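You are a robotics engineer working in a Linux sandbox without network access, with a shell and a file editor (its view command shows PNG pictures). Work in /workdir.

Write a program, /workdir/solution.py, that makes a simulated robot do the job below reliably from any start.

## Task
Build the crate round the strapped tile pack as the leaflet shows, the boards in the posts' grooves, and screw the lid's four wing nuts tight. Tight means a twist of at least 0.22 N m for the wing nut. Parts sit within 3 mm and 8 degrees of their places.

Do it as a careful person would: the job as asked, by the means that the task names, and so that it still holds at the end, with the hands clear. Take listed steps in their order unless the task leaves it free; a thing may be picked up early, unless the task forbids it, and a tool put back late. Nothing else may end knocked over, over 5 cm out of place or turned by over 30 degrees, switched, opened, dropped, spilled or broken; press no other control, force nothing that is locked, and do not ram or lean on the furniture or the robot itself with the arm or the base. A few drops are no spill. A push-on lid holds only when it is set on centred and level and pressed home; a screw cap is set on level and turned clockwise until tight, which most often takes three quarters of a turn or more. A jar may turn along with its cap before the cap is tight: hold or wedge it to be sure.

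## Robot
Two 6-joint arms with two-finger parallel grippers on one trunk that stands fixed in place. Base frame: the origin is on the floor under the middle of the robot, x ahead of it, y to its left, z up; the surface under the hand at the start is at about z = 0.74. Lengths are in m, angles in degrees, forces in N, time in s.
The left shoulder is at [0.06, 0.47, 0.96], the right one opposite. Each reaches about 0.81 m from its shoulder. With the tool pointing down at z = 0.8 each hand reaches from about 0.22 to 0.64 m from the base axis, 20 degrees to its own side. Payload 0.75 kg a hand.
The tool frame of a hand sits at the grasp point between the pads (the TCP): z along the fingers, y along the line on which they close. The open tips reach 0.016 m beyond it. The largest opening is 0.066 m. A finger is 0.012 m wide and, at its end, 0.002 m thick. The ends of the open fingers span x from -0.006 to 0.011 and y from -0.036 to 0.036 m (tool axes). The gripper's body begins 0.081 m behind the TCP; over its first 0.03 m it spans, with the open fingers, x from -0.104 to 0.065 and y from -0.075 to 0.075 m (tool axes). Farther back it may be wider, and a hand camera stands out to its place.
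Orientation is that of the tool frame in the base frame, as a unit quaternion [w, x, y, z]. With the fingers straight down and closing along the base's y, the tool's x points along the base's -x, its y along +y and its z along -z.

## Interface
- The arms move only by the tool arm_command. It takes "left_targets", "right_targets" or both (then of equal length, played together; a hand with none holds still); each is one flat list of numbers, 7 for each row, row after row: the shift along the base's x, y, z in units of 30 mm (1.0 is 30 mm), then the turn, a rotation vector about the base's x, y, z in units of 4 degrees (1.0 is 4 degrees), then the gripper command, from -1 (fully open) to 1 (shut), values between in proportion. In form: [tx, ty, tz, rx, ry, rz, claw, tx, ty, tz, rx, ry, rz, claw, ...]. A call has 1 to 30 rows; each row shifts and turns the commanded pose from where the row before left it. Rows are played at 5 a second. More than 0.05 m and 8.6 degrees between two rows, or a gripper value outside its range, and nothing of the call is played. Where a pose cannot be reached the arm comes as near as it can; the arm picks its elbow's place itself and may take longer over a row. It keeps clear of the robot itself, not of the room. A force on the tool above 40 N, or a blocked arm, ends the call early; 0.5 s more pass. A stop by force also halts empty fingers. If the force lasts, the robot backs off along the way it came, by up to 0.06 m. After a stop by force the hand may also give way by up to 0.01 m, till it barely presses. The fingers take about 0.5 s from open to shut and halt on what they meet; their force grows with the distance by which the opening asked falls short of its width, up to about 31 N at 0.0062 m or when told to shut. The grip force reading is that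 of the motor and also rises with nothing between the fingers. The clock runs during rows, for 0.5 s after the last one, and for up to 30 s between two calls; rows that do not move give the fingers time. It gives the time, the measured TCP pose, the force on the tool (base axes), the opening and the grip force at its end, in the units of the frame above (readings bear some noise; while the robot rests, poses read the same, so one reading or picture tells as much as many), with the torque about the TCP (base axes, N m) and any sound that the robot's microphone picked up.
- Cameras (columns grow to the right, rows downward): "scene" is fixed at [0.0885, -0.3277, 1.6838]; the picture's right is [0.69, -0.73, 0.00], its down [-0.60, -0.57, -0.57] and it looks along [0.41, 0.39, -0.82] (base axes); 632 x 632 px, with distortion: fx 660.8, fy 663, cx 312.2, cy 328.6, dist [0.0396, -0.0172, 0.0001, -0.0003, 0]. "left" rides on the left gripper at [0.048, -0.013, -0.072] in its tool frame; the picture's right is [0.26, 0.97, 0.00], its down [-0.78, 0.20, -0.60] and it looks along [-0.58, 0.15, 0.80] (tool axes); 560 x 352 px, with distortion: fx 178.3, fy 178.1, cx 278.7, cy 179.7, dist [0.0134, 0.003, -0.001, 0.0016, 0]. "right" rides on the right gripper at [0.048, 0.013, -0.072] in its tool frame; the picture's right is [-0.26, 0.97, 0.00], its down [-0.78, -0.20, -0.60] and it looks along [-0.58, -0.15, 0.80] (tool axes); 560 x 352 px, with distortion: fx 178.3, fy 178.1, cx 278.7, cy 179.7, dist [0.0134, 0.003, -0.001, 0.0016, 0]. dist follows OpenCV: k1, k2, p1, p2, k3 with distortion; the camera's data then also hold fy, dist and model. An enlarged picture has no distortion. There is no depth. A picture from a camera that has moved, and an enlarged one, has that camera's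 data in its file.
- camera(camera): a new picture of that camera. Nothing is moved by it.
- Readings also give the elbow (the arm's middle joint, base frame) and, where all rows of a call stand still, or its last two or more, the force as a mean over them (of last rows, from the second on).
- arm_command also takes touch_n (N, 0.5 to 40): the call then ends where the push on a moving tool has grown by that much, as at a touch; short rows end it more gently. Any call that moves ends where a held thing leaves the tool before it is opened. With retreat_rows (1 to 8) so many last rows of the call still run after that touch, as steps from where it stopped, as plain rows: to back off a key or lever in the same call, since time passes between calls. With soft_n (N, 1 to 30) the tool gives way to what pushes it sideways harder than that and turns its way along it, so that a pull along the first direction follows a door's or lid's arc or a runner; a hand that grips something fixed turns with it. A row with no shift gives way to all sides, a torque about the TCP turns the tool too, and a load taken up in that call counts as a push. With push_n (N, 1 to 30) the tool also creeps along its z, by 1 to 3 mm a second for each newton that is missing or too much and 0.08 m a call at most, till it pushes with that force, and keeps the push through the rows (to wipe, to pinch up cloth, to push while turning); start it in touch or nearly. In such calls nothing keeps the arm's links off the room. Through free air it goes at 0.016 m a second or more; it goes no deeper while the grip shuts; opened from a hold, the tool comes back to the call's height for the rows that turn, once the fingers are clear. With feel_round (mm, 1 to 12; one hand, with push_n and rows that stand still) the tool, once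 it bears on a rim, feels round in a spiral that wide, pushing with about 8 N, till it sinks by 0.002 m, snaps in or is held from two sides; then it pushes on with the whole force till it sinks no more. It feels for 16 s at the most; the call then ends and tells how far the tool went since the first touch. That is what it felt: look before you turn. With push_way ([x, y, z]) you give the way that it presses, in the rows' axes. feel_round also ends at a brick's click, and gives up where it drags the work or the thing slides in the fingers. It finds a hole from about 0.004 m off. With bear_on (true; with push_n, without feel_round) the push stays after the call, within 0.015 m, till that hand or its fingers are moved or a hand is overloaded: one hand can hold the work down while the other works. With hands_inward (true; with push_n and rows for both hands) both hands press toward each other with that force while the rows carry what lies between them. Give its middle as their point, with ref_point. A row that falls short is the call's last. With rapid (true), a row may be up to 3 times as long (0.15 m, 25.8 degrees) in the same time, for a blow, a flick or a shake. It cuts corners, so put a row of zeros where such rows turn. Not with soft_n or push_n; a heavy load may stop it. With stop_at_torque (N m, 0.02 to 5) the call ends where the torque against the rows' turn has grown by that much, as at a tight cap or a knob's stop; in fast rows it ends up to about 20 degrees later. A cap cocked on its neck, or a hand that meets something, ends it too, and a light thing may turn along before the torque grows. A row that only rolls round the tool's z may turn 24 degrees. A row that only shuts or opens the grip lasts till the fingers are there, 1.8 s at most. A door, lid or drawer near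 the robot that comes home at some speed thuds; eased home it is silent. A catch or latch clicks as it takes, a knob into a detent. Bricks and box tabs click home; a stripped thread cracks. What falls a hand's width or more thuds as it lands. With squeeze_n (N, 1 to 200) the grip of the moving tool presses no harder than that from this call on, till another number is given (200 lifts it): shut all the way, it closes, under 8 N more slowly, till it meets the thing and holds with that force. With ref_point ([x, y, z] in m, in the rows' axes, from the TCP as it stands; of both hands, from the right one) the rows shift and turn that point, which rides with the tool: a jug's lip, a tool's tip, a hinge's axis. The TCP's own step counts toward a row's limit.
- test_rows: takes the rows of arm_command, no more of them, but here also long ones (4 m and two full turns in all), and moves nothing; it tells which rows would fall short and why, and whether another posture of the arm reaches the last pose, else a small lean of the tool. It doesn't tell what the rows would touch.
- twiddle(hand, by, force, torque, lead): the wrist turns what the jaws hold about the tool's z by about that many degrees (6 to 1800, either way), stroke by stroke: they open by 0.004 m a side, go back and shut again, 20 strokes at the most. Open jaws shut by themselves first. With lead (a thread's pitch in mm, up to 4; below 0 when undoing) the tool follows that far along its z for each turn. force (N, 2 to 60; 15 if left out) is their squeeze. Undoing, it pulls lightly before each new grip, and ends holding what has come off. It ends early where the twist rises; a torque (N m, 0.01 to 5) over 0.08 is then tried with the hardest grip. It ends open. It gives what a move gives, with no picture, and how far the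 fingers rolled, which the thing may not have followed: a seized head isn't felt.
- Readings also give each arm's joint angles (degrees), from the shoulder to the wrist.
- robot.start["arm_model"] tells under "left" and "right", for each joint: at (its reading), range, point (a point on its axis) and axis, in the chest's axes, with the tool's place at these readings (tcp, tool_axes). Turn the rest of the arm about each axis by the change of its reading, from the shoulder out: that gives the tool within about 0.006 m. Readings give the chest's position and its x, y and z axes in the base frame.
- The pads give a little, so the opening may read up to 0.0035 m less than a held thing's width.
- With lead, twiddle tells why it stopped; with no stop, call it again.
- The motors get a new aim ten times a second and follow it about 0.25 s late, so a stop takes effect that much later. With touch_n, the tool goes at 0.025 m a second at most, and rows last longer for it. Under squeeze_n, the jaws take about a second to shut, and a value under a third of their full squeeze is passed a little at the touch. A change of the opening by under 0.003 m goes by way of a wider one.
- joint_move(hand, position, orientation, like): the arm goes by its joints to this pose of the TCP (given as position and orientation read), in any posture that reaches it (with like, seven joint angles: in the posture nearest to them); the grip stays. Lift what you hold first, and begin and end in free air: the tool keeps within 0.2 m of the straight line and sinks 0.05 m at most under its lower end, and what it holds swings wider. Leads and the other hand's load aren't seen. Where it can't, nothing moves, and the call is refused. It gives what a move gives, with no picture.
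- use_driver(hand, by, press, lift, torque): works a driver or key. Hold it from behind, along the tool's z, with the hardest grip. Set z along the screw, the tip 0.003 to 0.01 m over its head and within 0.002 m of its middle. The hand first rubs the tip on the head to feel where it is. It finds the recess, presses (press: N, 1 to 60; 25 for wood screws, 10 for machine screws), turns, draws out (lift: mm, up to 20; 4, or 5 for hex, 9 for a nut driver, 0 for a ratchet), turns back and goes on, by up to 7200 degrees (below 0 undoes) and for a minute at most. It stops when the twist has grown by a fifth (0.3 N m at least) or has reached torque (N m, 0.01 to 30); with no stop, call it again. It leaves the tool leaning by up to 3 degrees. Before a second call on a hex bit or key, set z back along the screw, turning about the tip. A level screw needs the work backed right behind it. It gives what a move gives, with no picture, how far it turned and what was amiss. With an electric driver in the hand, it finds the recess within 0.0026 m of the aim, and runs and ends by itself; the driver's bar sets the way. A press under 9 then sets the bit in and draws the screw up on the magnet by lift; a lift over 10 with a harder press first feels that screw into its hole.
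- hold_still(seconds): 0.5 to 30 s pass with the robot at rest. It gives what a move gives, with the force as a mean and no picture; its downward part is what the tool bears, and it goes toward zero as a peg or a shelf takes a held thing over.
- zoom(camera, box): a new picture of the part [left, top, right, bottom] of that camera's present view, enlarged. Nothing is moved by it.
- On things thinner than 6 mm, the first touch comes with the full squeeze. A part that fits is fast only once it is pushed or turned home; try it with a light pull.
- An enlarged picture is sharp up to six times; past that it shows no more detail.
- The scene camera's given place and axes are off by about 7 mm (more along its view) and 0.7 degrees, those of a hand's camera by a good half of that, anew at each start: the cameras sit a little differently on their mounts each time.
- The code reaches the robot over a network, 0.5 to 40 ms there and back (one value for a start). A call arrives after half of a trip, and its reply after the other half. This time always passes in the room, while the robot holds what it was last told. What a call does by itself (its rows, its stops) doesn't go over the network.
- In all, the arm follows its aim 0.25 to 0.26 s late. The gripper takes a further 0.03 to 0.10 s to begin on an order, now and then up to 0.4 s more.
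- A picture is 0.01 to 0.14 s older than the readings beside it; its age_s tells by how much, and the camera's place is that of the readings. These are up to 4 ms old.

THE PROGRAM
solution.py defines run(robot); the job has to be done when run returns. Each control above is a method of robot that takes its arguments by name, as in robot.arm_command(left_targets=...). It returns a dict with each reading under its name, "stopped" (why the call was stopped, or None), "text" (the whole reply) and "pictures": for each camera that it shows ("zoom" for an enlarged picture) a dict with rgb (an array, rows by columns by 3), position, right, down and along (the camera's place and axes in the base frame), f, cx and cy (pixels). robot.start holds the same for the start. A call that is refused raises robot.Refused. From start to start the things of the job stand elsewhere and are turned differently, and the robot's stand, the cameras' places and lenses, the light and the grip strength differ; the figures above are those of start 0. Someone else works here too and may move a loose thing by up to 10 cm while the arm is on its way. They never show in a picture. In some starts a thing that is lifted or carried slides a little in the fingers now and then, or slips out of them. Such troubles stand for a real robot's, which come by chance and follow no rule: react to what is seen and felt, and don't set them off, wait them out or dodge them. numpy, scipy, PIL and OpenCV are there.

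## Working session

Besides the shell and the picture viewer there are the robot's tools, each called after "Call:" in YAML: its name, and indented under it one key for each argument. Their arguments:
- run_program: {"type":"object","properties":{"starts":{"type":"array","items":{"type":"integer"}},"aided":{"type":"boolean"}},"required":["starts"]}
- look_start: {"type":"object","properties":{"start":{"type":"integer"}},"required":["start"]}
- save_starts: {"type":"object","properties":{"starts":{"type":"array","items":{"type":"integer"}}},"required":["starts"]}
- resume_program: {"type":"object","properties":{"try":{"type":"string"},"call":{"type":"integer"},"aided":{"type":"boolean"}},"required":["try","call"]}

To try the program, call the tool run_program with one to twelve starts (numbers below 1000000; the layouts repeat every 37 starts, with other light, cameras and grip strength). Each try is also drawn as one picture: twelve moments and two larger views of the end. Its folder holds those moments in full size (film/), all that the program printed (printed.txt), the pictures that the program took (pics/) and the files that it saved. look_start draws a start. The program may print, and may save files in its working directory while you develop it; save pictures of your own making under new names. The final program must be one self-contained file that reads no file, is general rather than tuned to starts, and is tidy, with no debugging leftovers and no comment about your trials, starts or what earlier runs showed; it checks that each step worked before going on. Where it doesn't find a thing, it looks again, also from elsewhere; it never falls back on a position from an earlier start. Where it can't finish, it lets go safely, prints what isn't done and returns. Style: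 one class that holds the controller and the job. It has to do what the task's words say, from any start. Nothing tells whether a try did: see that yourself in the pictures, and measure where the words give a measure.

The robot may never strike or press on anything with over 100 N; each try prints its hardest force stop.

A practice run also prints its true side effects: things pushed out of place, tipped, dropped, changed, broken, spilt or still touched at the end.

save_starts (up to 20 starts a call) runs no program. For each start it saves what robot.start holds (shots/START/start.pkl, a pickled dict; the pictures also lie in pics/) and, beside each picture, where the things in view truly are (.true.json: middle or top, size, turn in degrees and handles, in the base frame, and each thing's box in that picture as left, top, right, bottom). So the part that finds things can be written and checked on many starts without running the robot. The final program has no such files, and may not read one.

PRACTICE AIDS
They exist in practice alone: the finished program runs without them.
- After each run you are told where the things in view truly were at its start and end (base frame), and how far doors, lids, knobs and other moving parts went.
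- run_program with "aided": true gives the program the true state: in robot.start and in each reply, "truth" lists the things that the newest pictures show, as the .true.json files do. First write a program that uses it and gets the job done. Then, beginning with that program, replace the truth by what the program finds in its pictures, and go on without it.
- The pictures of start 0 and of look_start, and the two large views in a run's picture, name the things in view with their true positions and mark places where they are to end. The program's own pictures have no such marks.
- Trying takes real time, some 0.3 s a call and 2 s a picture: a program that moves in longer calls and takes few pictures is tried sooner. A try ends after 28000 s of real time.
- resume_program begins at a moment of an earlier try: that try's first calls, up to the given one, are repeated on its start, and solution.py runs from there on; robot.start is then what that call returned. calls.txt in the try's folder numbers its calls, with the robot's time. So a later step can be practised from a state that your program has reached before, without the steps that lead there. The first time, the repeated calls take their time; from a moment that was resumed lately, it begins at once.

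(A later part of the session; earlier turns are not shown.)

```bash
cd /workdir; cat runs/007_start8/printed.txt
```

```text
.3, -4.3]
right_ft_torque: [0.04, 0.23, -0.04]
right_finger_gap: 0.0658
right_grip_force: 0.0
right_joint angles: [-35.5, -24.1, 0.0, 105.4, 1.0, 99.1, -15.4]
right_elbow: [0.0052, -0.4307, 1.2592]
chest position: [-0.0001, 0.0, 0.9598]
chest axes: [[1.0, 0.0, 0.0], [0.0, 1.0, 0.0], [0.0, 0.0, 1.0]] 6.4
jm [-0.13 -0.32 -0.88  0.1  -0.06 -0.27] tau [-0.36  2.24 -1.62  0.1   0.2   0.  ] dp [-3.97 -0.8  -7.68] [-0.12 -1.26 -0.13]
rad0 [-0.11 -0.49 -0.71  0.03  0.07 -0.33] tau [-0.09  2.02 -1.66  0.07  0.35 -0.03] dp [-3.06 -0.91 -8.48] [-0.05 -1.13 -0.22]
rad [-0.11 -0.46 -0.75  0.03  0.06 -0.34] tau [-0.36  2.51 -1.4   0.09  0.4  -0.02] dp [-3.2  -0.89 -8.36] [-0.05 -1.15 -0.22]
rad [-0.1  -0.61 -0.37  0.01 -0.22 -0.26] tau [-0.32  2.34 -1.49  0.09  0.37 -0.08] dp [-2.88 -0.88 -7.82] [-0.03 -1.2  -0.16]
rad [-0.1  -0.5  -0.53  0.04 -0.09 -0.26] tau [-0.32  2.15 -1.59  0.1   0.34  0.02] dp [-2.93 -0.78 -7.69] [-0.06 -1.13 -0.15]
rad [-0.09 -0.43 -0.65  0.04 -0.05 -0.33] tau [-0.39  2.56 -1.16  0.12  0.32 -0.03] dp [-3.12 -0.69 -7.54] [-0.06 -1.12 -0.23]
rad [-0.09 -0.35 -0.77  0.04  0.02 -0.33] tau [ 0.01  2.68 -0.89  0.13  0.29 -0.04] dp [-3.27 -0.68 -7.45] [-0.06 -1.1  -0.23]
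rad [-0.1  -0.61 -0.39  0.04 -0.16 -0.33] tau [-0.06  2.16 -1.11  0.09  0.24 -0.02] dp [-2.72 -0.81 -8.01] [-0.05 -1.16 -0.23]
rad [-0.09 -0.52 -0.56  0.04 -0.07 -0.33] tau [-0.07  1.81 -0.44  0.1   0.05 -0.03] dp [-2.96 -0.73 -7.97] [-0.06 -1.15 -0.23]
rad [-0.09 -0.42 -0.73  0.04  0.01 -0.33] tau [-0.41  2.02 -0.19  0.07  0.06 -0.03] dp [-3.21 -0.66 -7.93] [-0.06 -1.14 -0.24]
rad [-0.08 -0.37 -0.74  0.04 -0.06 -0.33] tau [ 0.31  2.05 -1.63  0.08  0.39 -0.01] dp [-3.44 -0.6  -7.49] [-0.06 -1.17 -0.24]
rad [-0.06 -0.49 -0.59  0.02 -0.05 -0.19] tau [-0.46  1.94 -1.71  0.07  0.37 -0.02] dp [-2.95 -0.43 -7.89] [-0.05 -1.13 -0.13]
rad [-0.05 -0.39 -0.75  0.02  0.04 -0.26] tau [ 0.39  2.3  -1.39  0.08  0.31 -0.05] dp [-3.13 -0.4  -7.76] [-0.04 -1.1  -0.21]
rad [-0.05 -0.31 -0.88  0.02  0.09 -0.26] tau [ 0.02  2.34 -1.17  0.1   0.3  -0.04] dp [-3.32 -0.33 -7.62] [-0.04 -1.09 -0.21]
rad [-0.06 -0.54 -0.56  0.03 -0.06 -0.19] tau [-0.06  2.01 -1.61  0.1   0.34 -0.03] dp [-2.92 -0.43 -8.21] [-0.05 -1.16 -0.13]
pit0 [ 0.01 -0.   -1.51 -0.05  0.65 -0.18] tau [-0.28  2.19 -1.68  0.05  0.39 -0.  ] dp [-3.57 -0.06 -7.89] [ 0.03 -0.86 -0.18]
pit [ 0.01  0.11 -1.7  -0.05  0.86 -0.18] tau [ 0.25  2.52 -1.4   0.02  0.33  0.01] dp [-3.45 -0.04 -7.82] [ 0.03 -0.73 -0.18]
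pit [-0.02 -0.46 -0.56 -0.02 -0.26 -0.24] tau [-0.11  2.05 -1.6  -0.12  0.35 -0.02] dp [-3.56 -0.18 -7.38] [-0.01 -1.28 -0.22]
pit [-0.01 -0.35 -0.77 -0.02 -0.05 -0.24] tau [-0.29  1.95 -0.83 -0.1   0.07 -0.04] dp [-3.52 -0.11 -7.39] [-0.01 -1.17 -0.22]
pit [-0.02 -0.25 -0.93 -0.02  0.12 -0.24] tau [ 0.2   1.79 -0.72 -0.1   0.08 -0.03] dp [-3.41 -0.17 -7.29] [-0.01 -1.06 -0.22]
pit [-0.03 -0.14 -1.14  0.03  0.33 -0.25] tau [-0.46  2.44 -0.36 -0.13  0.08 -0.02] dp [-3.36 -0.09 -7.31] [-0.06 -0.95 -0.21]
pit [-0.03 -0.05 -1.33  0.04  0.51 -0.25] tau [-0.03  1.77 -0.53 -0.08  0.09 -0.01] dp [-3.33 -0.09 -7.34] [-0.06 -0.86 -0.21]
pit [-0.03  0.06 -1.54  0.04  0.73 -0.25] tau [-0.55  1.85 -0.49 -0.07  0.05  0.03] dp [-3.24 -0.08 -7.46] [-0.06 -0.75 -0.21]
pit [-0.02 -0.19 -1.08  0.03  0.04 -0.23] tau [ 0.    1.91 -1.68 -0.06  0.38 -0.02] dp [-4.15 -0.02 -7.39] [-0.07 -1.22 -0.2 ]
pit [-0.02 -0.08 -1.26  0.03  0.21 -0.23] tau [ 0.05  2.13 -1.37 -0.07  0.36 -0.02] dp [-4.1  -0.02 -7.28] [-0.07 -1.13 -0.2 ]
pit [-0.03 -0.1  -1.25  0.03  0.31 -0.23] tau [ 0.25  2.   -1.72 -0.08  0.36  0.01] dp [-3.74 -0.06 -7.47] [-0.07 -1.04 -0.2 ]
pit [-0.03  0.02 -1.47  0.04  0.52 -0.24] tau [ 0.27  2.11 -1.52 -0.12  0.33 -0.04] dp [-3.67 -0.12 -7.39] [-0.06 -0.92 -0.2 ]
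pit [-0.02  0.13 -1.65  0.03  0.72 -0.18] tau [ 0.16  2.19 -1.37 -0.13  0.33  0.02] dp [-3.51 -0.07 -7.28] [-0.05 -0.79 -0.15]
pit [-0.04 -0.6  -0.41  0.06 -0.25 -0.24] tau [ 0.63  1.5  -1.77 -0.11  0.33  0.  ] dp [-3.06 -0.14 -7.9 ] [-0.09 -1.26 -0.19]
wr0 [-0.03 -2.03 -0.56  0.06  0.54 -0.17] tau [ 0.26 -3.3   0.85 -0.12  0.12 -0.03] dp [ -2.77  -0.11 -22.73] [-0.12 -2.05 -0.13]
wr [-0.02 -2.01 -0.63  0.03  0.62 -0.17] tau [-0.02 -3.24  0.92 -0.11  0.08  0.02] dp [ -2.77  -0.14 -22.91] [-0.08 -2.02 -0.14]
wr [-0.01 -1.98 -0.89  0.05  0.76 -0.17] tau [ 0.23 -3.4   0.64  0.01  0.13 -0.02] dp [ -3.24  -0.   -23.88] [-0.11 -2.1  -0.14]
wr [-0.01 -1.97 -0.9  -0.01  0.84 -0.17] tau [-0.32 -2.83  0.61  0.08  0.35 -0.  ] dp [ -3.01  -0.17 -23.86] [-0.05 -2.02 -0.14]
wr [-0.01 -1.96 -0.9  -0.    0.93 -0.17] tau [ 0.03 -3.39  0.25  0.09  0.34  0.  ] dp [ -2.7   -0.12 -23.76] [-0.05 -1.93 -0.15]
wr [-0.03 -1.97 -0.89  0.15  0.36 -0.16] tau [ 0.24 -2.26 -1.19  0.05  0.32 -0.02] dp [ -4.62   0.19 -23.66] [-0.22 -2.49 -0.1 ]
wr [-0.01 -1.92 -0.91  0.03  0.49 -0.15] tau [-0.18 -2.03 -0.69  0.11  0.38 -0.02] dp [ -4.21   0.02 -23.34] [-0.1  -2.34 -0.12]
wr [-0.01 -1.91 -0.91  0.03  0.58 -0.15] tau [ 0.18 -2.76  0.81  0.05 -0.23 -0.02] dp [ -3.85   0.01 -23.25] [-0.1  -2.23 -0.12]
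wr [-0.01 -1.88 -0.93  0.02  0.49 -0.14] tau [-0.06 -1.93 -0.73  0.11  0.38 -0.01] dp [ -4.24   0.   -23.06] [-0.08 -2.32 -0.12]
wr [-0.   -1.88 -0.89  0.01  0.54 -0.21] tau [ 0.13 -1.88 -0.7   0.08  0.36 -0.  ] dp [ -3.89   0.01 -22.86] [-0.08 -2.23 -0.2 ]
wr [ 0.   -1.87 -0.9   0.01  0.63 -0.21] tau [-0.1  -2.68  0.63  0.1   0.07  0.  ] dp [ -3.58   0.06 -22.76] [-0.08 -2.13 -0.2 ]
wr [-0.   -1.85 -0.92  0.16  0.51 -0.14] tau [-0.35 -1.64 -0.56 -0.1   0.35  0.01] dp [ -4.06   0.52 -22.62] [-0.22 -2.25 -0.11]
wr [-0.   -1.82 -0.95  0.16  0.63 -0.14] tau [-0.12 -1.95  0.12 -0.11  0.19 -0.  ] dp [ -3.73   0.52 -22.49] [-0.22 -2.13 -0.11]
wr [ 0.   -1.81 -1.06  0.12  0.7  -0.14] tau [-0.17 -2.13  0.69  0.02  0.    0.03] dp [ -3.88   0.46 -22.93] [-0.19 -2.16 -0.12]
dn0 [-0.02 -2.49  0.11  0.06 -0.35 -0.22] tau [-0.29 -3.45  0.84  0.11 -0.43  0.03] dp [ -3.85  -0.03 -23.7 ] [-0.13 -2.73 -0.19]
dn [-0.   -2.46 -0.09  0.06 -0.22 -0.21] tau [-0.03 -3.86  0.71  0.07 -0.39  0.02] dp [ -4.17   0.16 -24.42] [-0.14 -2.77 -0.19]
dn [-0.01 -2.47  0.06  0.06 -0.27 -0.21] tau [-0.26 -3.21  0.62  0.07 -0.37 -0.01] dp [ -3.77   0.12 -23.72] [-0.14 -2.67 -0.19]
dn [-0.   -2.48  0.23  0.04 -0.4  -0.21] tau [-0.17 -3.01  0.67  0.09 -0.39 -0.02] dp [ -3.59   0.12 -23.01] [-0.12 -2.65 -0.2 ]
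dn [ 0.   -2.47  0.    0.04 -0.19 -0.21] tau [ 0.12 -3.71  0.79  0.08 -0.39 -0.01] dp [ -3.8    0.18 -24.01] [-0.12 -2.65 -0.2 ]
dn [ 0.   -2.45 -0.14  0.04 -0.1  -0.21] tau [-0.25 -3.25  1.13  0.05 -0.35  0.01] dp [ -4.06   0.17 -24.54] [-0.12 -2.68 -0.2 ]
dn [ 0.01 -2.47  0.02  0.04 -0.25 -0.21] tau [ 0.05 -3.66  0.75  0.05 -0.34 -0.01] dp [ -4.01   0.23 -23.93] [-0.13 -2.7  -0.2 ]
dn [ 0.   -2.46 -0.16  0.01 -0.13 -0.21] tau [ 0.4  -3.45  1.02  0.05 -0.34 -0.02] dp [ -4.34   0.08 -24.73] [-0.09 -2.75 -0.2 ]
dn [ 0.01 -2.47  0.    0.01 -0.29 -0.21] tau [-0.33 -3.    0.41  0.04 -0.36 -0.  ] dp [ -4.27   0.14 -24.03] [-0.09 -2.76 -0.2 ]
dn [-0.   -2.45  0.12  0.04 -0.38 -0.21] tau [-0.22 -2.67  0.52  0.05 -0.32 -0.01] dp [ -4.1    0.14 -23.24] [-0.12 -2.71 -0.19]
dn [-0.   -2.45  0.25  0.04 -0.37 -0.21] tau [-0.24 -3.08  0.94  0.08 -0.34 -0.01] dp [ -3.56   0.12 -22.53] [-0.12 -2.57 -0.19]
dn [ 0.02 -2.44 -0.05  0.05 -0.24 -0.2 ] tau [ 0.05 -2.88  1.29  0.06 -0.36  0.02] dp [ -4.34   0.4  -23.98] [-0.13 -2.73 -0.2 ]
dn [ 0.03 -2.43  0.06  0.05 -0.36 -0.19] tau [-0.29 -3.8   0.7   0.02 -0.34 -0.02] dp [ -4.31   0.46 -23.29] [-0.13 -2.73 -0.21]
dn [ 0.02 -2.45  0.22  0.05 -0.45 -0.2 ] tau [-0.2  -2.79  1.17  0.06 -0.38 -0.02] dp [ -4.     0.41 -22.65] [-0.13 -2.67 -0.2 ]
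tan0 [ 0.25 -2.13 -0.82 -0.2   0.04  0.14] tau [ 0.46 -2.15 -2.1  -0.11  0.36  0.04] dp [ -5.7    1.81 -24.98] [ 0.09 -2.92 -0.12]
tan [ 0.21 -2.11 -0.8  -0.2   0.03  0.08] tau [ 0.42 -2.59 -1.61 -0.15  0.11  0.  ] dp [ -5.6    1.4  -24.62] [ 0.09 -2.88 -0.13]
tan [ 0.22 -2.11 -0.79 -0.17  0.02  0.1 ] tau [ 0.47 -2.29 -1.38 -0.08  0.12  0.04] dp [ -5.59   1.56 -24.57] [ 0.06 -2.88 -0.11]
tan [ 0.24 -2.09 -0.77 -0.18  0.02  0.13] tau [ 0.95 -2.31 -1.26 -0.06  0.08  0.03] dp [ -5.49   1.8  -24.3 ] [ 0.06 -2.85 -0.11]
tan [ 0.28 -2.08 -0.72 -0.2   0.07  0.16] tau [ 0.05 -2.42 -1.3  -0.1   0.05  0.03] dp [ -5.11   2.05 -23.97] [ 0.08 -2.74 -0.12]
tan [ 0.25 -2.08 -0.66 -0.19  0.03  0.11] tau [ 0.5  -1.9  -1.8  -0.13  0.29  0.01] dp [ -4.99   1.77 -23.69] [ 0.08 -2.72 -0.13]
tan [ 0.28 -2.05 -0.65 -0.2   0.01  0.15] tau [ 0.27 -1.6  -1.55 -0.09  0.24  0.05] dp [ -4.93   2.07 -23.32] [ 0.08 -2.69 -0.13]
tan [ 0.31 -2.02 -0.64 -0.23  0.04  0.16] tau [ 0.61 -1.68 -1.43 -0.14  0.21  0.04] dp [ -4.77   2.31 -23.03] [ 0.1  -2.63 -0.16]
tan [ 0.34 -2.02 -0.57 -0.23 -0.02  0.19] tau [ 0.32 -1.42 -1.15 -0.08  0.24  0.03] dp [ -4.68   2.55 -22.6 ] [ 0.1  -2.61 -0.15]
tan [ 0.24 -1.99 -0.63 -0.24  0.02  0.11] tau [ 0.16 -2.07 -0.43 -0.13  0.1  -0.02] dp [ -4.8    1.57 -22.69] [ 0.12 -2.62 -0.14]
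tan [ 0.26 -1.97 -0.66 -0.21  0.04  0.13] tau [ 0.71 -2.61 -0.72 -0.11  0.09  0.03] dp [ -4.76   1.81 -22.57] [ 0.09 -2.59 -0.13]
tan [ 0.28 -1.95 -0.65 -0.2   0.03  0.16] tau [ 0.64 -2.52 -0.69 -0.11  0.06  0.02] dp [ -4.73   2.07 -22.38] [ 0.07 -2.57 -0.12]
tan [ 0.25 -1.96 -0.58 -0.21  0.01  0.11] tau [ 0.26 -1.17 -1.5  -0.11  0.26  0.03] dp [ -4.57   1.7  -22.11] [ 0.09 -2.54 -0.14]
tan [ 0.27 -1.94 -0.57 -0.22  0.01  0.14] tau [ 0.7  -0.97 -1.35 -0.1   0.22  0.01] dp [ -4.47   1.94 -21.84] [ 0.09 -2.51 -0.14]
```

```bash
cd /workdir; ls; ls dev runs; cat dev/kin.py
```

```text
dev
pics
runs
shots
solution.py
start0
dev:
__pycache__
a.png
b.png
fits.pkl
geo.pkl
kin.py
mont.py
mont0.png
mont18.png
mont27.png
mont9.png
t1.py
t2.py
t3.py
t4.py
vis.py

runs:
003_start7
004_start7
005_start13
005_start8
006_start13
006_start16
006_start29
006_start8
007_start8
import numpy as np
from scipy.spatial.transform import Rotation as Ro
def rot(v): return Ro.from_rotvec(v).as_matrix()
def rx(a): c,s=np.cos(a),np.sin(a); return np.array([[1,0,0],[0,c,-s],[0,s,c]])
def ry(a): c,s=np.cos(a),np.sin(a); return np.array([[c,0,s],[0,1,0],[-s,0,c]])
def rz(a): c,s=np.cos(a),np.sin(a); return np.array([[c,-s,0],[s,c,0],[0,0,1]])
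def pose(p=(0,0,0),R=np.eye(3)):
    T=np.eye(4); T[:3,:3]=R; T[:3,3]=p; return T
def inv(T): return pose(-T[:3,:3].T@T[:3,3],T[:3,:3].T)
def rv(R): return Ro.from_matrix(R).as_rotvec()
D=np.radians
SH={'left':np.array([0.06,0.47,0.96]),'right':np.array([0.06,-0.47,0.96])}
SG={'left':np.array([-1,1,1,-1,1,-1]),'right':np.array([1,1,1,1,1,1])}
L1,L2,L3,A0=0.30585,0.3,0.1997,np.arctan2(0.05955,0.3)
def fk(h,q,full=False):
    # q in canonical signs
    R1=rz(q[0]); el=SH[h]+R1@ry(q[1]+A0)@[0,0,L1]
    R3=R1@ry(q[1]+q[2]); w=el+R3@[0,0,L2]
    R4=R3@rz(q[3]); R5=R4@ry(q[4]); R=R5@rz(q[5])
    p=w+R@[0,0,L3]
    if not full: return pose(p,R)
    ax=np.array([[0,0,1],R1[:,1],R1[:,1],R3[:,2],R4[:,1],R[:,2]]); pt=np.array([SH[h],SH[h],el,w,w,w])
    J=np.vstack([np.cross(ax,p-pt).T,ax.T])
    return pose(p,R),J,el,w
def ik(h,T):
    w=T[:3,3]-L3*T[:3,2]-SH[h]
    q0=np.arctan2(w[1],w[0]); r=np.hypot(w[0],w[1]); d=np.hypot(r,w[2])
    if d>=L1+L2-1e-4: return None
    a=np.arccos((L1*L1+d*d-L2*L2)/(2*L1*d)); b=np.arccos((L2*L2+d*d-L1*L1)/(2*L2*d))
    th=np.arctan2(r,w[2]); q1=th-a-A0; q2=th+b-q1
    M=(rz(q0)@ry(q1+q2)).T@T[:3,:3]
    return np.array([q0,q1,q2,np.arctan2(M[1,2],M[0,2]),np.arccos(np.clip(M[2,2],-1,1)),np.arctan2(M[2,1],-M[2,0])])
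def read_pose(r,h):
    w,x,y,z=r[h+'_orientation']; return pose(r[h+'_position'],Ro.from_quat([x,y,z,w]).as_matrix())
def read_q(r,h): return D(np.delete(r[h+'_joint angles'],2))*SG[h]
def tool(p,yaw=0,tilt=0,side=0):
    return pose(p,rz(D(yaw))@rx(D(side))@ry(np.pi-D(tilt)))
class Arms:
    def __init__(s,robot):
        s.robot=robot; s.r=robot.start; s.cmd={h:read_pose(s.r,h) for h in SH}; s.claw={h:-1 for h in SH}; s.log=[]
    def rows(s,h,Ts,claw=None,**k):
        if claw is not None: s.claw[h]=claw
        for i in range(0,len(Ts),30):
            rows=[]
            for T in Ts[i:i+30]:
                C=s.cmd[h]
                rows+=list((T[:3,3]-C[:3,3])/0.03)+list(np.degrees(rv(T[:3,:3]@C[:3,:3].T))/4)+[s.claw[h]]
                s.cmd[h]=T
            r=s.robot.arm_command(**{h+'_targets':[float(v) for v in rows]},**k); s.r={**s.r,**r}
            s.log.append((h,Ts[i:i+30],{k:v for k,v in r.items() if k!='pictures'}))
            if r['stopped']: print('STOP',r['stopped']); break
        return r
    def line(s,h,T,step=0.035,ang=8,claw=None,hold=0,**k):
        C=s.cmd[h]; v=rv(T[:3,:3]@C[:3,:3].T); d=T[:3,3]-C[:3,3]
        n=int(max(1,np.ceil(np.linalg.norm(d)/step),np.ceil(np.degrees(np.linalg.norm(v))/ang)))
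        return s.rows(h,[pose(C[:3,3]+d*t,rot(v*t)@C[:3,:3]) for t in np.arange(1,n+1)/n]+[T]*hold,claw,**k)
def est_q(r,h):
    q=read_q(r,h); q0=q.copy(); Tm=read_pose(r,h)
    T,J,el,w=fk(h,q,True)
    Je=np.zeros((3,6)); Je[:,0]=np.cross(J[3:,0],el-SH[h]); Je[:,1]=np.cross(J[3:,1],el-SH[h])
    A=np.vstack([J[:3]/0.00007,J[3:]/0.0007,np.eye(6)/0.0007,Je/0.0003])
    b=np.r_[(Tm[:3,3]-T[:3,3])/0.00007,rv(Tm[:3,:3]@T[:3,:3].T)/0.0007,np.zeros(6),np.zeros(3)]
    return q+np.linalg.lstsq(A,b,rcond=None)[0]
```

```bash
cd /workdir; cat dev/vis.py; cat dev/t3.py
```

```text
import numpy as np, cv2
from types import SimpleNamespace as NS
from kin import *
def prep(p):
    rgb=p['rgb']
    lab=cv2.cvtColor(rgb.astype(np.float32)/255,cv2.COLOR_RGB2Lab)
    sm=cv2.GaussianBlur(lab,(0,0),0.6)
    g=np.dstack([cv2.Sobel(sm,-1,1,0,scale=1/8),cv2.Sobel(sm,-1,0,1,scale=1/8)])
    C=pose(p['position'],Ro.from_matrix(np.array([p['right'],p['down'],p['along']]).T).as_matrix())
    return NS(rgb=rgb,lab=lab,gx=np.ascontiguousarray(g[...,:3]),gy=np.ascontiguousarray(g[...,3:]),C=C,f=p['f'],c=np.array([p['cx'],p['cy']]),size=np.array(rgb.shape[1::-1]))
def app(T,P): return P@T[:3,:3].T+T[:3,3]
def proj(v,P): return v.c+v.f*P[...,:2]/P[...,2:]
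class Shape:
    def __init__(s): s.seg=[]; s.box=[]; s.cyl=[]; s.ring=[]; s.tag=[]
    def line(s,a,b,tag=''): s.seg.append(np.r_[a,b]); s.tag.append(tag)
    def prism(s,poly,z0,z1,tag='',bottom=True):
        for a,b in zip(poly,poly[1:]+poly[:1]):
            s.line([*a,z1],[*b,z1],tag+'t'); s.line([*a,z0],[*a,z1],tag+'v')
            if bottom: s.line([*a,z0],[*b,z0],tag+'b')
    def solid(s,x0,x1,y0,y1,z0,z1): s.box.append([min(x0,x1),min(y0,y1),z0,max(x0,x1),max(y0,y1),z1])
    def block(s,x0,x1,y0,y1,z0,z1,tag='',bottom=True):
        s.prism([(x0,y0),(x1,y0),(x1,y1),(x0,y1)],z0,z1,tag,bottom); s.solid(x0,x1,y0,y1,z0,z1)
    def circle(s,x,y,z,r,tag='',n=16):
        a=np.arange(n)*2*np.pi/n
        for t in a:
            p=np.array([x+r*np.cos(t),y+r*np.sin(t),z]); d=np.array([-np.sin(t),np.cos(t),0])*1e-4
            s.line(p-d,p+d,tag)
def samples(sh,eye,counts=None,step=0.003):
    seg=list(sh.seg); tags=list(sh.tag)
    for x,y,z0,z1,r in sh.cyl:
        d=eye[:2]-[x,y]; L=np.hypot(*d); a=np.arctan2(d[1],d[0]); b=np.arccos(min(r/L,1))
        for t in(a-b,a+b):
            p=[x+r*np.cos(t),y+r*np.sin(t)]; seg.append(np.r_[p,z0,p,z1]); tags.append('rod')
    seg=np.array(seg); d=seg[:,3:]-seg[:,:3]; L=np.linalg.norm(d,axis=1)
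    if counts is None: counts=np.maximum(1,np.round(L/step)).astype(int)
    i=np.repeat(np.arange(len(seg)),counts); t=np.concatenate([(np.arange(n)+.5)/n for n in counts])
    return seg[i,:3]+d[i]*t[:,None],(d/L[:,None])[i],counts,np.array(tags)[i]
def hidden(P,eye,box,shrink=1.5e-4):
    b=np.array(box); d=P-eye; d[np.abs(d)<1e-9]=1e-9
    t0=(b[None,:,:3]+shrink-eye)/d[:,None]; t1=(b[None,:,3:]-shrink-eye)/d[:,None]
    lo=np.minimum(t0,t1).max(2); hi=np.maximum(t0,t1).min(2)
    return ((lo<hi)&(lo<1)&(hi>0)).any(1)
def visible(v,sh,M,step=0.003):
    eye=inv(M)[:3,3]
    P,Tn,counts,tags=samples(sh,eye,step=step)
    Pc=app(M,P); ok=Pc[:,2]>0.01
    uv=proj(v,Pc); d=proj(v,app(M,P+Tn*1e-4))-uv; L=np.linalg.norm(d,axis=1)+1e-12
    ok&=(uv>2).all(1)&(uv<v.size-3).all(1)&(L>0.15*1e-4*v.f/Pc[:,2])
    ok[ok]&=~hidden(P[ok],eye,sh.box)
    if hasattr(v,'mask'): ok[ok]&=~v.mask[uv[ok,1].astype(int),uv[ok,0].astype(int)]
    n=np.c_[-d[:,1],d[:,0]]/L[:,None]
    return ok,Pc,uv,n,counts,tags
def peaks(v,uv,n,R):
    s=np.arange(-R-1,R+2)
    pts=(uv[:,None]+n[:,None]*s[None,:,None]).astype(np.float32)
    gx=cv2.remap(v.gx,pts,None,cv2.INTER_LINEAR); gy=cv2.remap(v.gy,pts,None,cv2.INTER_LINEAR)
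    gn=np.linalg.norm(gx*n[:,0,None,None]+gy*n[:,1,None,None],axis=2); gt=np.linalg.norm(gy*n[:,0,None,None]-gx*n[:,1,None,None],axis=2)
    a,b,c=gn[:,:-2],gn[:,1:-1],gn[:,2:]
    pk=(b>=a)&(b>c)
    off=s[1:-1]+np.where(pk,0.5*(a-c)/np.minimum(a-2*b+c,-1e-6),0)
    g=np.maximum(b-1.5*gt[:,1:-1],0)*pk
    return off,g*g/(g*g+2.0**2)
def fit(views,sh,M,ranges=(12,6,3,2),prior=None,step=0.003,out=False):
    M=M.copy(); M0=M.copy(); ctr=np.array(sh.box).reshape(-1,3); ctr=(ctr.min(0)+ctr.max(0))/2
    for R in ranges:
        c=app(M,ctr); Js=[];offs=[];ss=[];info=[]
        for v in views:
            ok,Pc,uv,n,counts,tags=visible(v,sh,M,step)
            if not ok.any(): continue
            Pc,uv,n=Pc[ok],uv[ok],n[ok]
            off,s=peaks(v,uv,n,R)
            a=np.c_[n,-(n*Pc[:,:2]).sum(1)/Pc[:,2]]*v.f/Pc[:,2:]
            Js.append(np.c_[a,np.cross(Pc-c,a)]); offs.append(off); ss.append(s); info.append((ok,uv,n,counts,tags[ok]))
        if not Js: return M,0
        J=np.vstack(Js); off=np.vstack(offs); s=np.vstack(ss); x=np.zeros(6)
        sig=np.array([0.02]*3+[0.1]*3) if prior is None else prior
        x0=np.r_[app(M0,ctr)-c,rv(M0[:3,:3]@M[:3,:3].T)]
        for sg in np.geomspace(R*0.6,max(0.5,R*0.15),6):
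            r=off-(J@x)[:,None]; w=s*np.exp(-r*r/(2*sg*sg))
            tot=w.sum(1); tgt=(w*off).sum(1)/(tot+1e-9); W=tot/(tot+0.3)/(sg*sg)/4
            H=J.T@(J*W[:,None])+np.diag(1/sig**2); x=np.linalg.solve(H,J.T@(W*tgt)+x0/sig**2)
        Rr=rot(x[3:]); M=pose(c+x[:3]-Rr@c,Rr)@M
    r=off-(J@x)[:,None]; w=s*np.exp(-r*r/(2*0.8**2)); score=w.max(1).mean()
    if out: return M,score,info,off,s,J@x,H
    return M,score
def shift_search(v,sh,M,rad,top=3,step=0.004,blur=2.0):
    ok,Pc,uv,n,_,_=visible(v,sh,M,step); uv,n=uv[ok],n[ok]
    if not hasattr(v,'E'):
        E=[]
        for k in range(8):
            a=k*np.pi/8; c,s=np.float32(np.cos(a)),np.float32(np.sin(a))
            g=np.maximum(np.linalg.norm(v.gx*c+v.gy*s,axis=2)-1.5*np.linalg.norm(v.gy*c-v.gx*s,axis=2),0)
            e=g*g/(g*g+9); e=cv2.GaussianBlur(cv2.dilate(e,np.ones((3,3))),(0,0),blur); E.append(e-cv2.blur(e,(31,31))*0.7)
        v.E=np.array(E)
    k=np.round(np.arctan2(n[:,1],n[:,0])/(np.pi/8)).astype(int)%8
    E=np.pad(v.E,((0,0),(rad,rad),(rad,rad))); S=np.zeros((2*rad+1,)*2,np.float32)
    for (u,w),kk in zip(np.round(uv).astype(int),k): S+=E[kk,w:w+2*rad+1,u:u+2*rad+1]
    S/=len(k); res=[]
    ys,xs=np.nonzero(S==cv2.dilate(S,np.ones((9,9))))
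    c=uv.mean(0)
    for i in np.argsort(-S[ys,xs])[:top]:
        a=np.r_[(c-v.c)/v.f,1]; b=np.r_[(c+[xs[i]-rad,ys[i]-rad]-v.c)/v.f,1]; a/=np.linalg.norm(a); b/=np.linalg.norm(b)
        res.append(pose(R=rot(np.cross(a,b)))@M)
    return res
def draw(v,sh,M,scale=2,img=None,step=0.002,col=(0,255,0)):
    im=cv2.resize(v.rgb,None,fx=scale,fy=scale,interpolation=cv2.INTER_CUBIC) if img is None else img
    ok,Pc,uv,n,_,_=visible(v,sh,M,step)
    for u in uv[ok]: cv2.circle(im,tuple(np.round((u+.5)*scale-.5).astype(int)),0 if scale<2 else 1,col,-1)
    return im
def save(name,ims,n):
    from PIL import Image
    h=max(i.shape[0] for i in ims); w=max(i.shape[1] for i in ims)
    o=np.zeros((h*((len(ims)+n-1)//n),w*n,3),np.uint8)
    for k,i in enumerate(ims): o[h*(k//n):h*(k//n)+i.shape[0],w*(k%n):w*(k%n)+i.shape[1]]=i
    Image.fromarray(o).save(name)
BASE=dict(X=100,Y=80,z0=10,z1=22,rx=75,ry=55,rr=4,rz=151,fx=59,fy=21.5,gx=51,gy=13.5,fz=37,bi=15.5,bt=3,bl=10,bz=30,s0=70,s1=98,sy=78)
def base_shape(g):
    g=NS(**{k:v/1000 for k,v in g.items()}); s=Shape()
    s.block(-g.X,g.X,-g.Y,g.Y,g.z0,g.z1,'deck')
    s.prism([(-g.fx,-g.fy),(g.fx,-g.fy),(g.fx,g.fy),(-g.fx,g.fy)],g.z1,g.fz,'foam')
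    s.prism([(-g.gx,-g.gy),(g.gx,-g.gy),(g.gx,g.gy),(-g.gx,g.gy)],g.z1,g.fz,'in')
    for a in(-1,1):
        s.solid(-g.fx,g.fx,a*g.gy,a*g.fy,g.z1-.001,g.fz); s.solid(a*g.gx,a*g.fx,-g.fy,g.fy,g.z1-.001,g.fz)
        s.block(a*g.s0,a*g.s1,-g.sy,g.sy,0,g.z0,'skid')
        for b in(-1,1):
            s.cyl.append((a*g.rx,b*g.ry,g.z1,g.rz-0.002,g.rr)); s.circle(a*g.rx,b*g.ry,g.rz,g.rr*0.8,'tip',8)
            q=g.rr*.7; s.solid(a*g.rx-q,a*g.rx+q,b*g.ry-q,b*g.ry+q,g.z1,g.rz-.002)
            i,o,l=g.bi,g.bi+g.bt,-g.bl
            s.prism([(a*(g.rx+x),b*(g.ry+y)) for x,y in[(l,i),(i,i),(i,l),(o,l),(o,o),(l,o)]],g.z1,g.bz,'br')
            s.solid(a*(g.rx+l),a*(g.rx+o),b*(g.ry+i),b*(g.ry+o),g.z1-.001,g.bz); s.solid(a*(g.rx+i),a*(g.rx+o),b*(g.ry+l),b*(g.ry+o),g.z1-.001,g.bz)
    return s
def tpose(t,z=None): return pose([*t['centre'][:2],t['foot_top_z'][0] if z is None else z],rz(D(t['yaw'])))
def finger_mask(v):
    m=(cv2.GaussianBlur(v.lab,(0,0),1.5)[...,0]<14).astype(np.uint8)
    m=cv2.morphologyEx(m,cv2.MORPH_OPEN,np.ones((15,15)))
    v.mask=cv2.dilate(m,np.ones((9,9)))>0
def geo_opt(items,maker,g,free,rounds=((6,2.5),(4,1.5),(3,1.0),(2,0.7),(2,0.7)),step=0.003,verbose=True):
    # items: list of [views,M]
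    g=dict(g)
    for R,sg in rounds:
        sh=maker(g); shs=[maker({**g,k:g[k]+0.01}) for k in free]
        H=np.eye(len(free))*0.5; b=np.zeros(len(free)); sc=[]
        for it in items:
            views,M=it[:2]
            M,score,info,off,s,pred,_=fit(views,sh,M,(R,2),step=step,out=True); it[1]=M; sc.append(score)
            eye=inv(M)[:3,3]; As=[];ts=[];Ws=[]
            for v in views:
                ok,Pc,uv,n,counts,tags=visible(v,sh,M,step)
                if not ok.any(): continue
                off,s=peaks(v,uv[ok],n[ok],R); w=s*np.exp(-off**2/(2*sg*sg)); tot=w.sum(1)
                G=np.array([((proj(v,app(M,samples(s2,eye,counts)[0]))-uv)*n).sum(1)[ok]/0.01 for s2 in shs]).T
                P,nn=Pc[ok],n[ok]; a=np.c_[nn,-(nn*P[:,:2]).sum(1)/P[:,2]]*v.f/P[:,2:]
                As.append(np.c_[G,a,np.cross(P-M[:3,3],a)]); ts.append((w*off).sum(1)/(tot+1e-9)); Ws.append(tot/(tot+.3))
            A=np.vstack(As); t=np.concatenate(ts); W=np.concatenate(Ws)
            N=A.T@(A*W[:,None]); y=A.T@(W*t); k=len(free); K=N[:k,k:]@np.linalg.inv(N[k:,k:]+np.eye(6)*10)
            H+=N[:k,:k]-K@N[k:,:k]; b+=y[:k]-K@y[k:]
        d=np.linalg.solve(H,b)
        for k,x in zip(free,d): g[k]+=x
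        if verbose: print('%.3f'%np.mean(sc),{k:round(float(g[k]),2) for k in free})
    return g
import pickle
from vis import *
from scipy.optimize import least_squares
np.set_printoptions(precision=2,suppress=True,linewidth=200)
res=pickle.load(open('fits.pkl','rb')); g,Ms=pickle.load(open('geo.pkl','rb'))
def grav(h,q):
    T,J,el,w=fk(h,q,True); ax=J[3:].T; pt=np.array([SH[h],SH[h],el,w,w,w])
    ms=[(0.8,SH[h]+(el-SH[h])*0.7,2),(0.75,el+(w-el)*0.55,3),(0.75,w+T[:3,:3]@[-0.012,0,0.085],6)]
    tau=np.zeros(6)
    for m,p,n in ms: tau[:n]+=(np.cross(p-pt[:n],[0,0,-9.81*m])*ax[:n]).sum(1)
    return tau
for run in ('005_start8','005_start13'):
  st=pickle.load(open(f'/workdir/runs/{run}/data.pkl','rb'))[3]; B0=tpose(st['truth'][0])
  for h in SH:
    d=[(r,prep(p).C,M,T) for (ru,hh,T,r,p,_,s),M in zip(res,Ms) if ru==run and hh==h]
    X=inv(read_pose(d[0][0],h))@d[0][1]
    qs=np.array([ik(h,C@inv(X)) for r,C,M,T in d]); taus=np.array([grav(h,q) for q in qs])
    dq=np.vstack([np.zeros(6),np.diff(qs,axis=0)])
    for mode in range(4):
        def f(x):
            o=[]
            for q,tau,(r,C,M,T),dd in zip(qs,taus,d,dq):
                qq=q+x[:6]
                if mode>=1: qq=qq+x[15:21]*tau
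                if mode>=2: qq=qq+x[21:27]*np.tanh(tau/0.03)
                if mode>=3: qq=qq+x[27:33]*np.sign(dd)
                E=inv(fk(h,qq)@X@pose(x[6:9],rot(x[9:12])))@(B0@pose([x[12],x[13],0],rz(x[14]))@inv(M))
                o+=list(E[:3,3]*1000)+list(np.degrees(rv(E[:3,:3]))*4)
            return np.r_[o,x[:6]/0.05*.3,x[6:9]/0.004*.3,x[9:12]/0.007*.3,x[12:14]/.0003*.3,x[14]/.005*.3,x[15:]/0.03*.3]
        r=least_squares(f,np.zeros(33),x_scale=0.01); e=r.fun[:6*len(d)].reshape(-1,6); x=r.x
        print(run,h,mode,'rms',np.sqrt((e**2).mean(0))/[1,1,1,4,4,4],'off',np.degrees(x[:6]),'cam',x[6:9]*1000,np.degrees(x[9:12]))
        if mode: print('      comp',np.degrees(x[15:21]),'bl',np.degrees(x[21:27]),'dir',np.degrees(x[27:33]))
    print('cmd-q',np.degrees([ik(h,T)-q for q,(r,C,M,T) in zip(qs,d)])[1:7],np.sign(dq[1:7]),sep='\n') if run=='005_start8' else 0
```

View /workdir/start0/pics/000_scene.png

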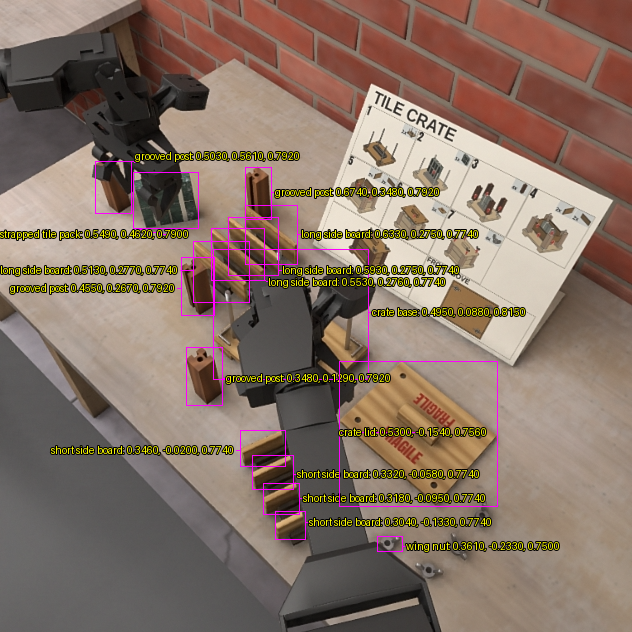

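```bash
cd /workdir; ls shots/0 shots/0/pics; cat shots/0/pics/*scene*.true.json | head -c 2500; echo; cat shots/0/pics/000_scene.json; python -c "
import pickle
s=pickle.load(open('shots/0/start.pkl','rb')); print(s.keys()); print(s['text'][:3000])"
```

```text
shots/0:
pics
start.pkl

shots/0/pics:
000_left.json
000_left.png
000_left.true.json
000_right.json
000_right.png
000_right.true.json
000_scene.json
000_scene.png
000_scene.true.json
{"time_s": 0.0, "things": [{"name": "crate base", "centre": [0.495, 0.088, 0.815], "size": [0.2, 0.16, 0.151], "yaw": -89.0, "tilt": 0, "foot_top_z": [0.74, 0.891], "box": [213, 249, 368, 379]}, {"name": "strapped tile pack", "centre": [0.549, 0.462, 0.79], "size": [0.099, 0.024, 0.1], "yaw": -33.0, "tilt": 0, "foot_top_z": [0.74, 0.84], "box": [133, 172, 198, 228]}, {"name": "grooved post", "centre": [0.455, 0.267, 0.792], "size": [0.03, 0.03, 0.104], "yaw": 82.0, "tilt": 0, "foot_top_z": [0.74, 0.844], "box": [181, 257, 214, 315]}, {"name": "grooved post", "centre": [0.348, 0.129, 0.792], "size": [0.03, 0.03, 0.104], "yaw": -2.0, "tilt": 0, "foot_top_z": [0.74, 0.844], "box": [186, 347, 222, 405]}, {"name": "grooved post", "centre": [0.674, 0.348, 0.792], "size": [0.03, 0.03, 0.104], "yaw": 88.0, "tilt": 0, "foot_top_z": [0.74, 0.844], "box": [245, 167, 271, 219]}, {"name": "grooved post", "centre": [0.503, 0.561, 0.792], "size": [0.03, 0.03, 0.104], "yaw": 1.0, "tilt": 0, "foot_top_z": [0.74, 0.844], "box": [95, 161, 131, 213]}, {"name": "long side board", "centre": [0.513, 0.277, 0.774], "size": [0.132, 0.008, 0.052], "yaw": -91.0, "tilt": 0, "foot_top_z": [0.748, 0.8], "box": [193, 241, 249, 302]}, {"name": "long side board", "centre": [0.553, 0.276, 0.774], "size": [0.132, 0.008, 0.052], "yaw": -91.0, "tilt": 0, "foot_top_z":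 [0.748, 0.8], "box": [211, 228, 264, 280]}, {"name": "long side board", "centre": [0.593, 0.275, 0.774], "size": [0.132, 0.008, 0.052], "yaw": -91.0, "tilt": 0, "foot_top_z": [0.748, 0.8], "box": [228, 217, 278, 275]}, {"name": "long side board", "centre": [0.633, 0.275, 0.774], "size": [0.132, 0.008, 0.052], "yaw": -91.0, "tilt": 0, "foot_top_z": [0.748, 0.8], "box": [245, 205, 297, 264]}, {"name": "short side board", "centre": [0.304, -0.133, 0.774], "size": [0.092, 0.008, 0.052], "yaw": -20.0, "tilt": 0, "foot_top_z": [0.748, 0.8], "box": [275, 511, 305, 539]}, {"name": "short side board", "centre": [0.318, -0.095, 0.774], "size": [0.092, 0.008, 0.052], "yaw": -20.0, "tilt": 0, "foot_top_z": [0.748, 0.8], "box": [263, 483, 299, 514]}, {"name": "short side board", "centre": [0.332, -0.058, 0.774], "size": [0.092, 0.008, 0.052], "yaw": -20.0, "tilt": 0, "foot_top_z": [0.748, 0.8], "box": [252, 455, 293, 489]}, {"name": "short side board", "centre": [0.346, -0.02, 0.774], "size": [0.092, 0.008, 0.052], "yaw": -20.0, "tilt": 0, "foot_top_z": [0.748, 0.8], "box": [240, 430, 285, 466]}, {"name": "crate lid", "centre": [0.53, -0.154
{"position": [0.0885, -0.3277, 1.6838], "right": [0.6872, -0.7265, 0.0], "down": [-0.598, -0.5657, -0.5678], "along": [0.4125, 0.3902, -0.8232], "f": 660.8, "cx": 312.2, "cy": 328.6, "fy": 663.0, "dist": [0.0396, -0.0172, 0.0001, -0.0003, 0], "model": "radial", "age_s": 0.031}dict_keys(['stopped', 'text', 'time', 'left_position', 'left_orientation', 'left_contact_force', 'left_ft_torque', 'left_finger_gap', 'left_grip_force', 'left_joint angles', 'left_elbow', 'right_position', 'right_orientation', 'right_contact_force', 'right_ft_torque', 'right_finger_gap', 'right_grip_force', 'right_joint angles', 'right_elbow', 'chest position', 'chest axes',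 'pictures', 'arm_model'])
time: 0.0
left_position: [0.4014, 0.2612, 1.0465]
left_orientation: [-0.004, 0.0, 1.0, 0.003]
left_contact_force: [0.1, 0.1, 0.2]
left_ft_torque: [-0.03, 0.0, 0.02]
left_finger_gap: 0.0659
left_grip_force: 0.0
left_joint angles: [31.4, 8.3, 0.0, 82.1, 0.0, 90.2, 31.4]
left_elbow: [0.1483, 0.4156, 1.2491]
right_position: [0.3433, -0.0824, 0.9997]
right_orientation: [-0.005, -0.002, 1.0, -0.003]
right_contact_force: [-0.5, 0.3, 0.0]
right_ft_torque: [0.01, -0.03, 0.01]
right_finger_gap: 0.0662
right_grip_force: 0.0
right_joint angles: [53.7, 25.3, 0.0, 65.9, 0.3, 89.4, 53.4]
right_elbow: [0.1684, -0.3244, 1.2059]
chest position: [0.0002, -0.0002, 0.9599]
chest axes: [[1.0, 0.0, 0.0], [0.0, 1.0, 0.0], [0.0, 0.0, 1.0]]
```

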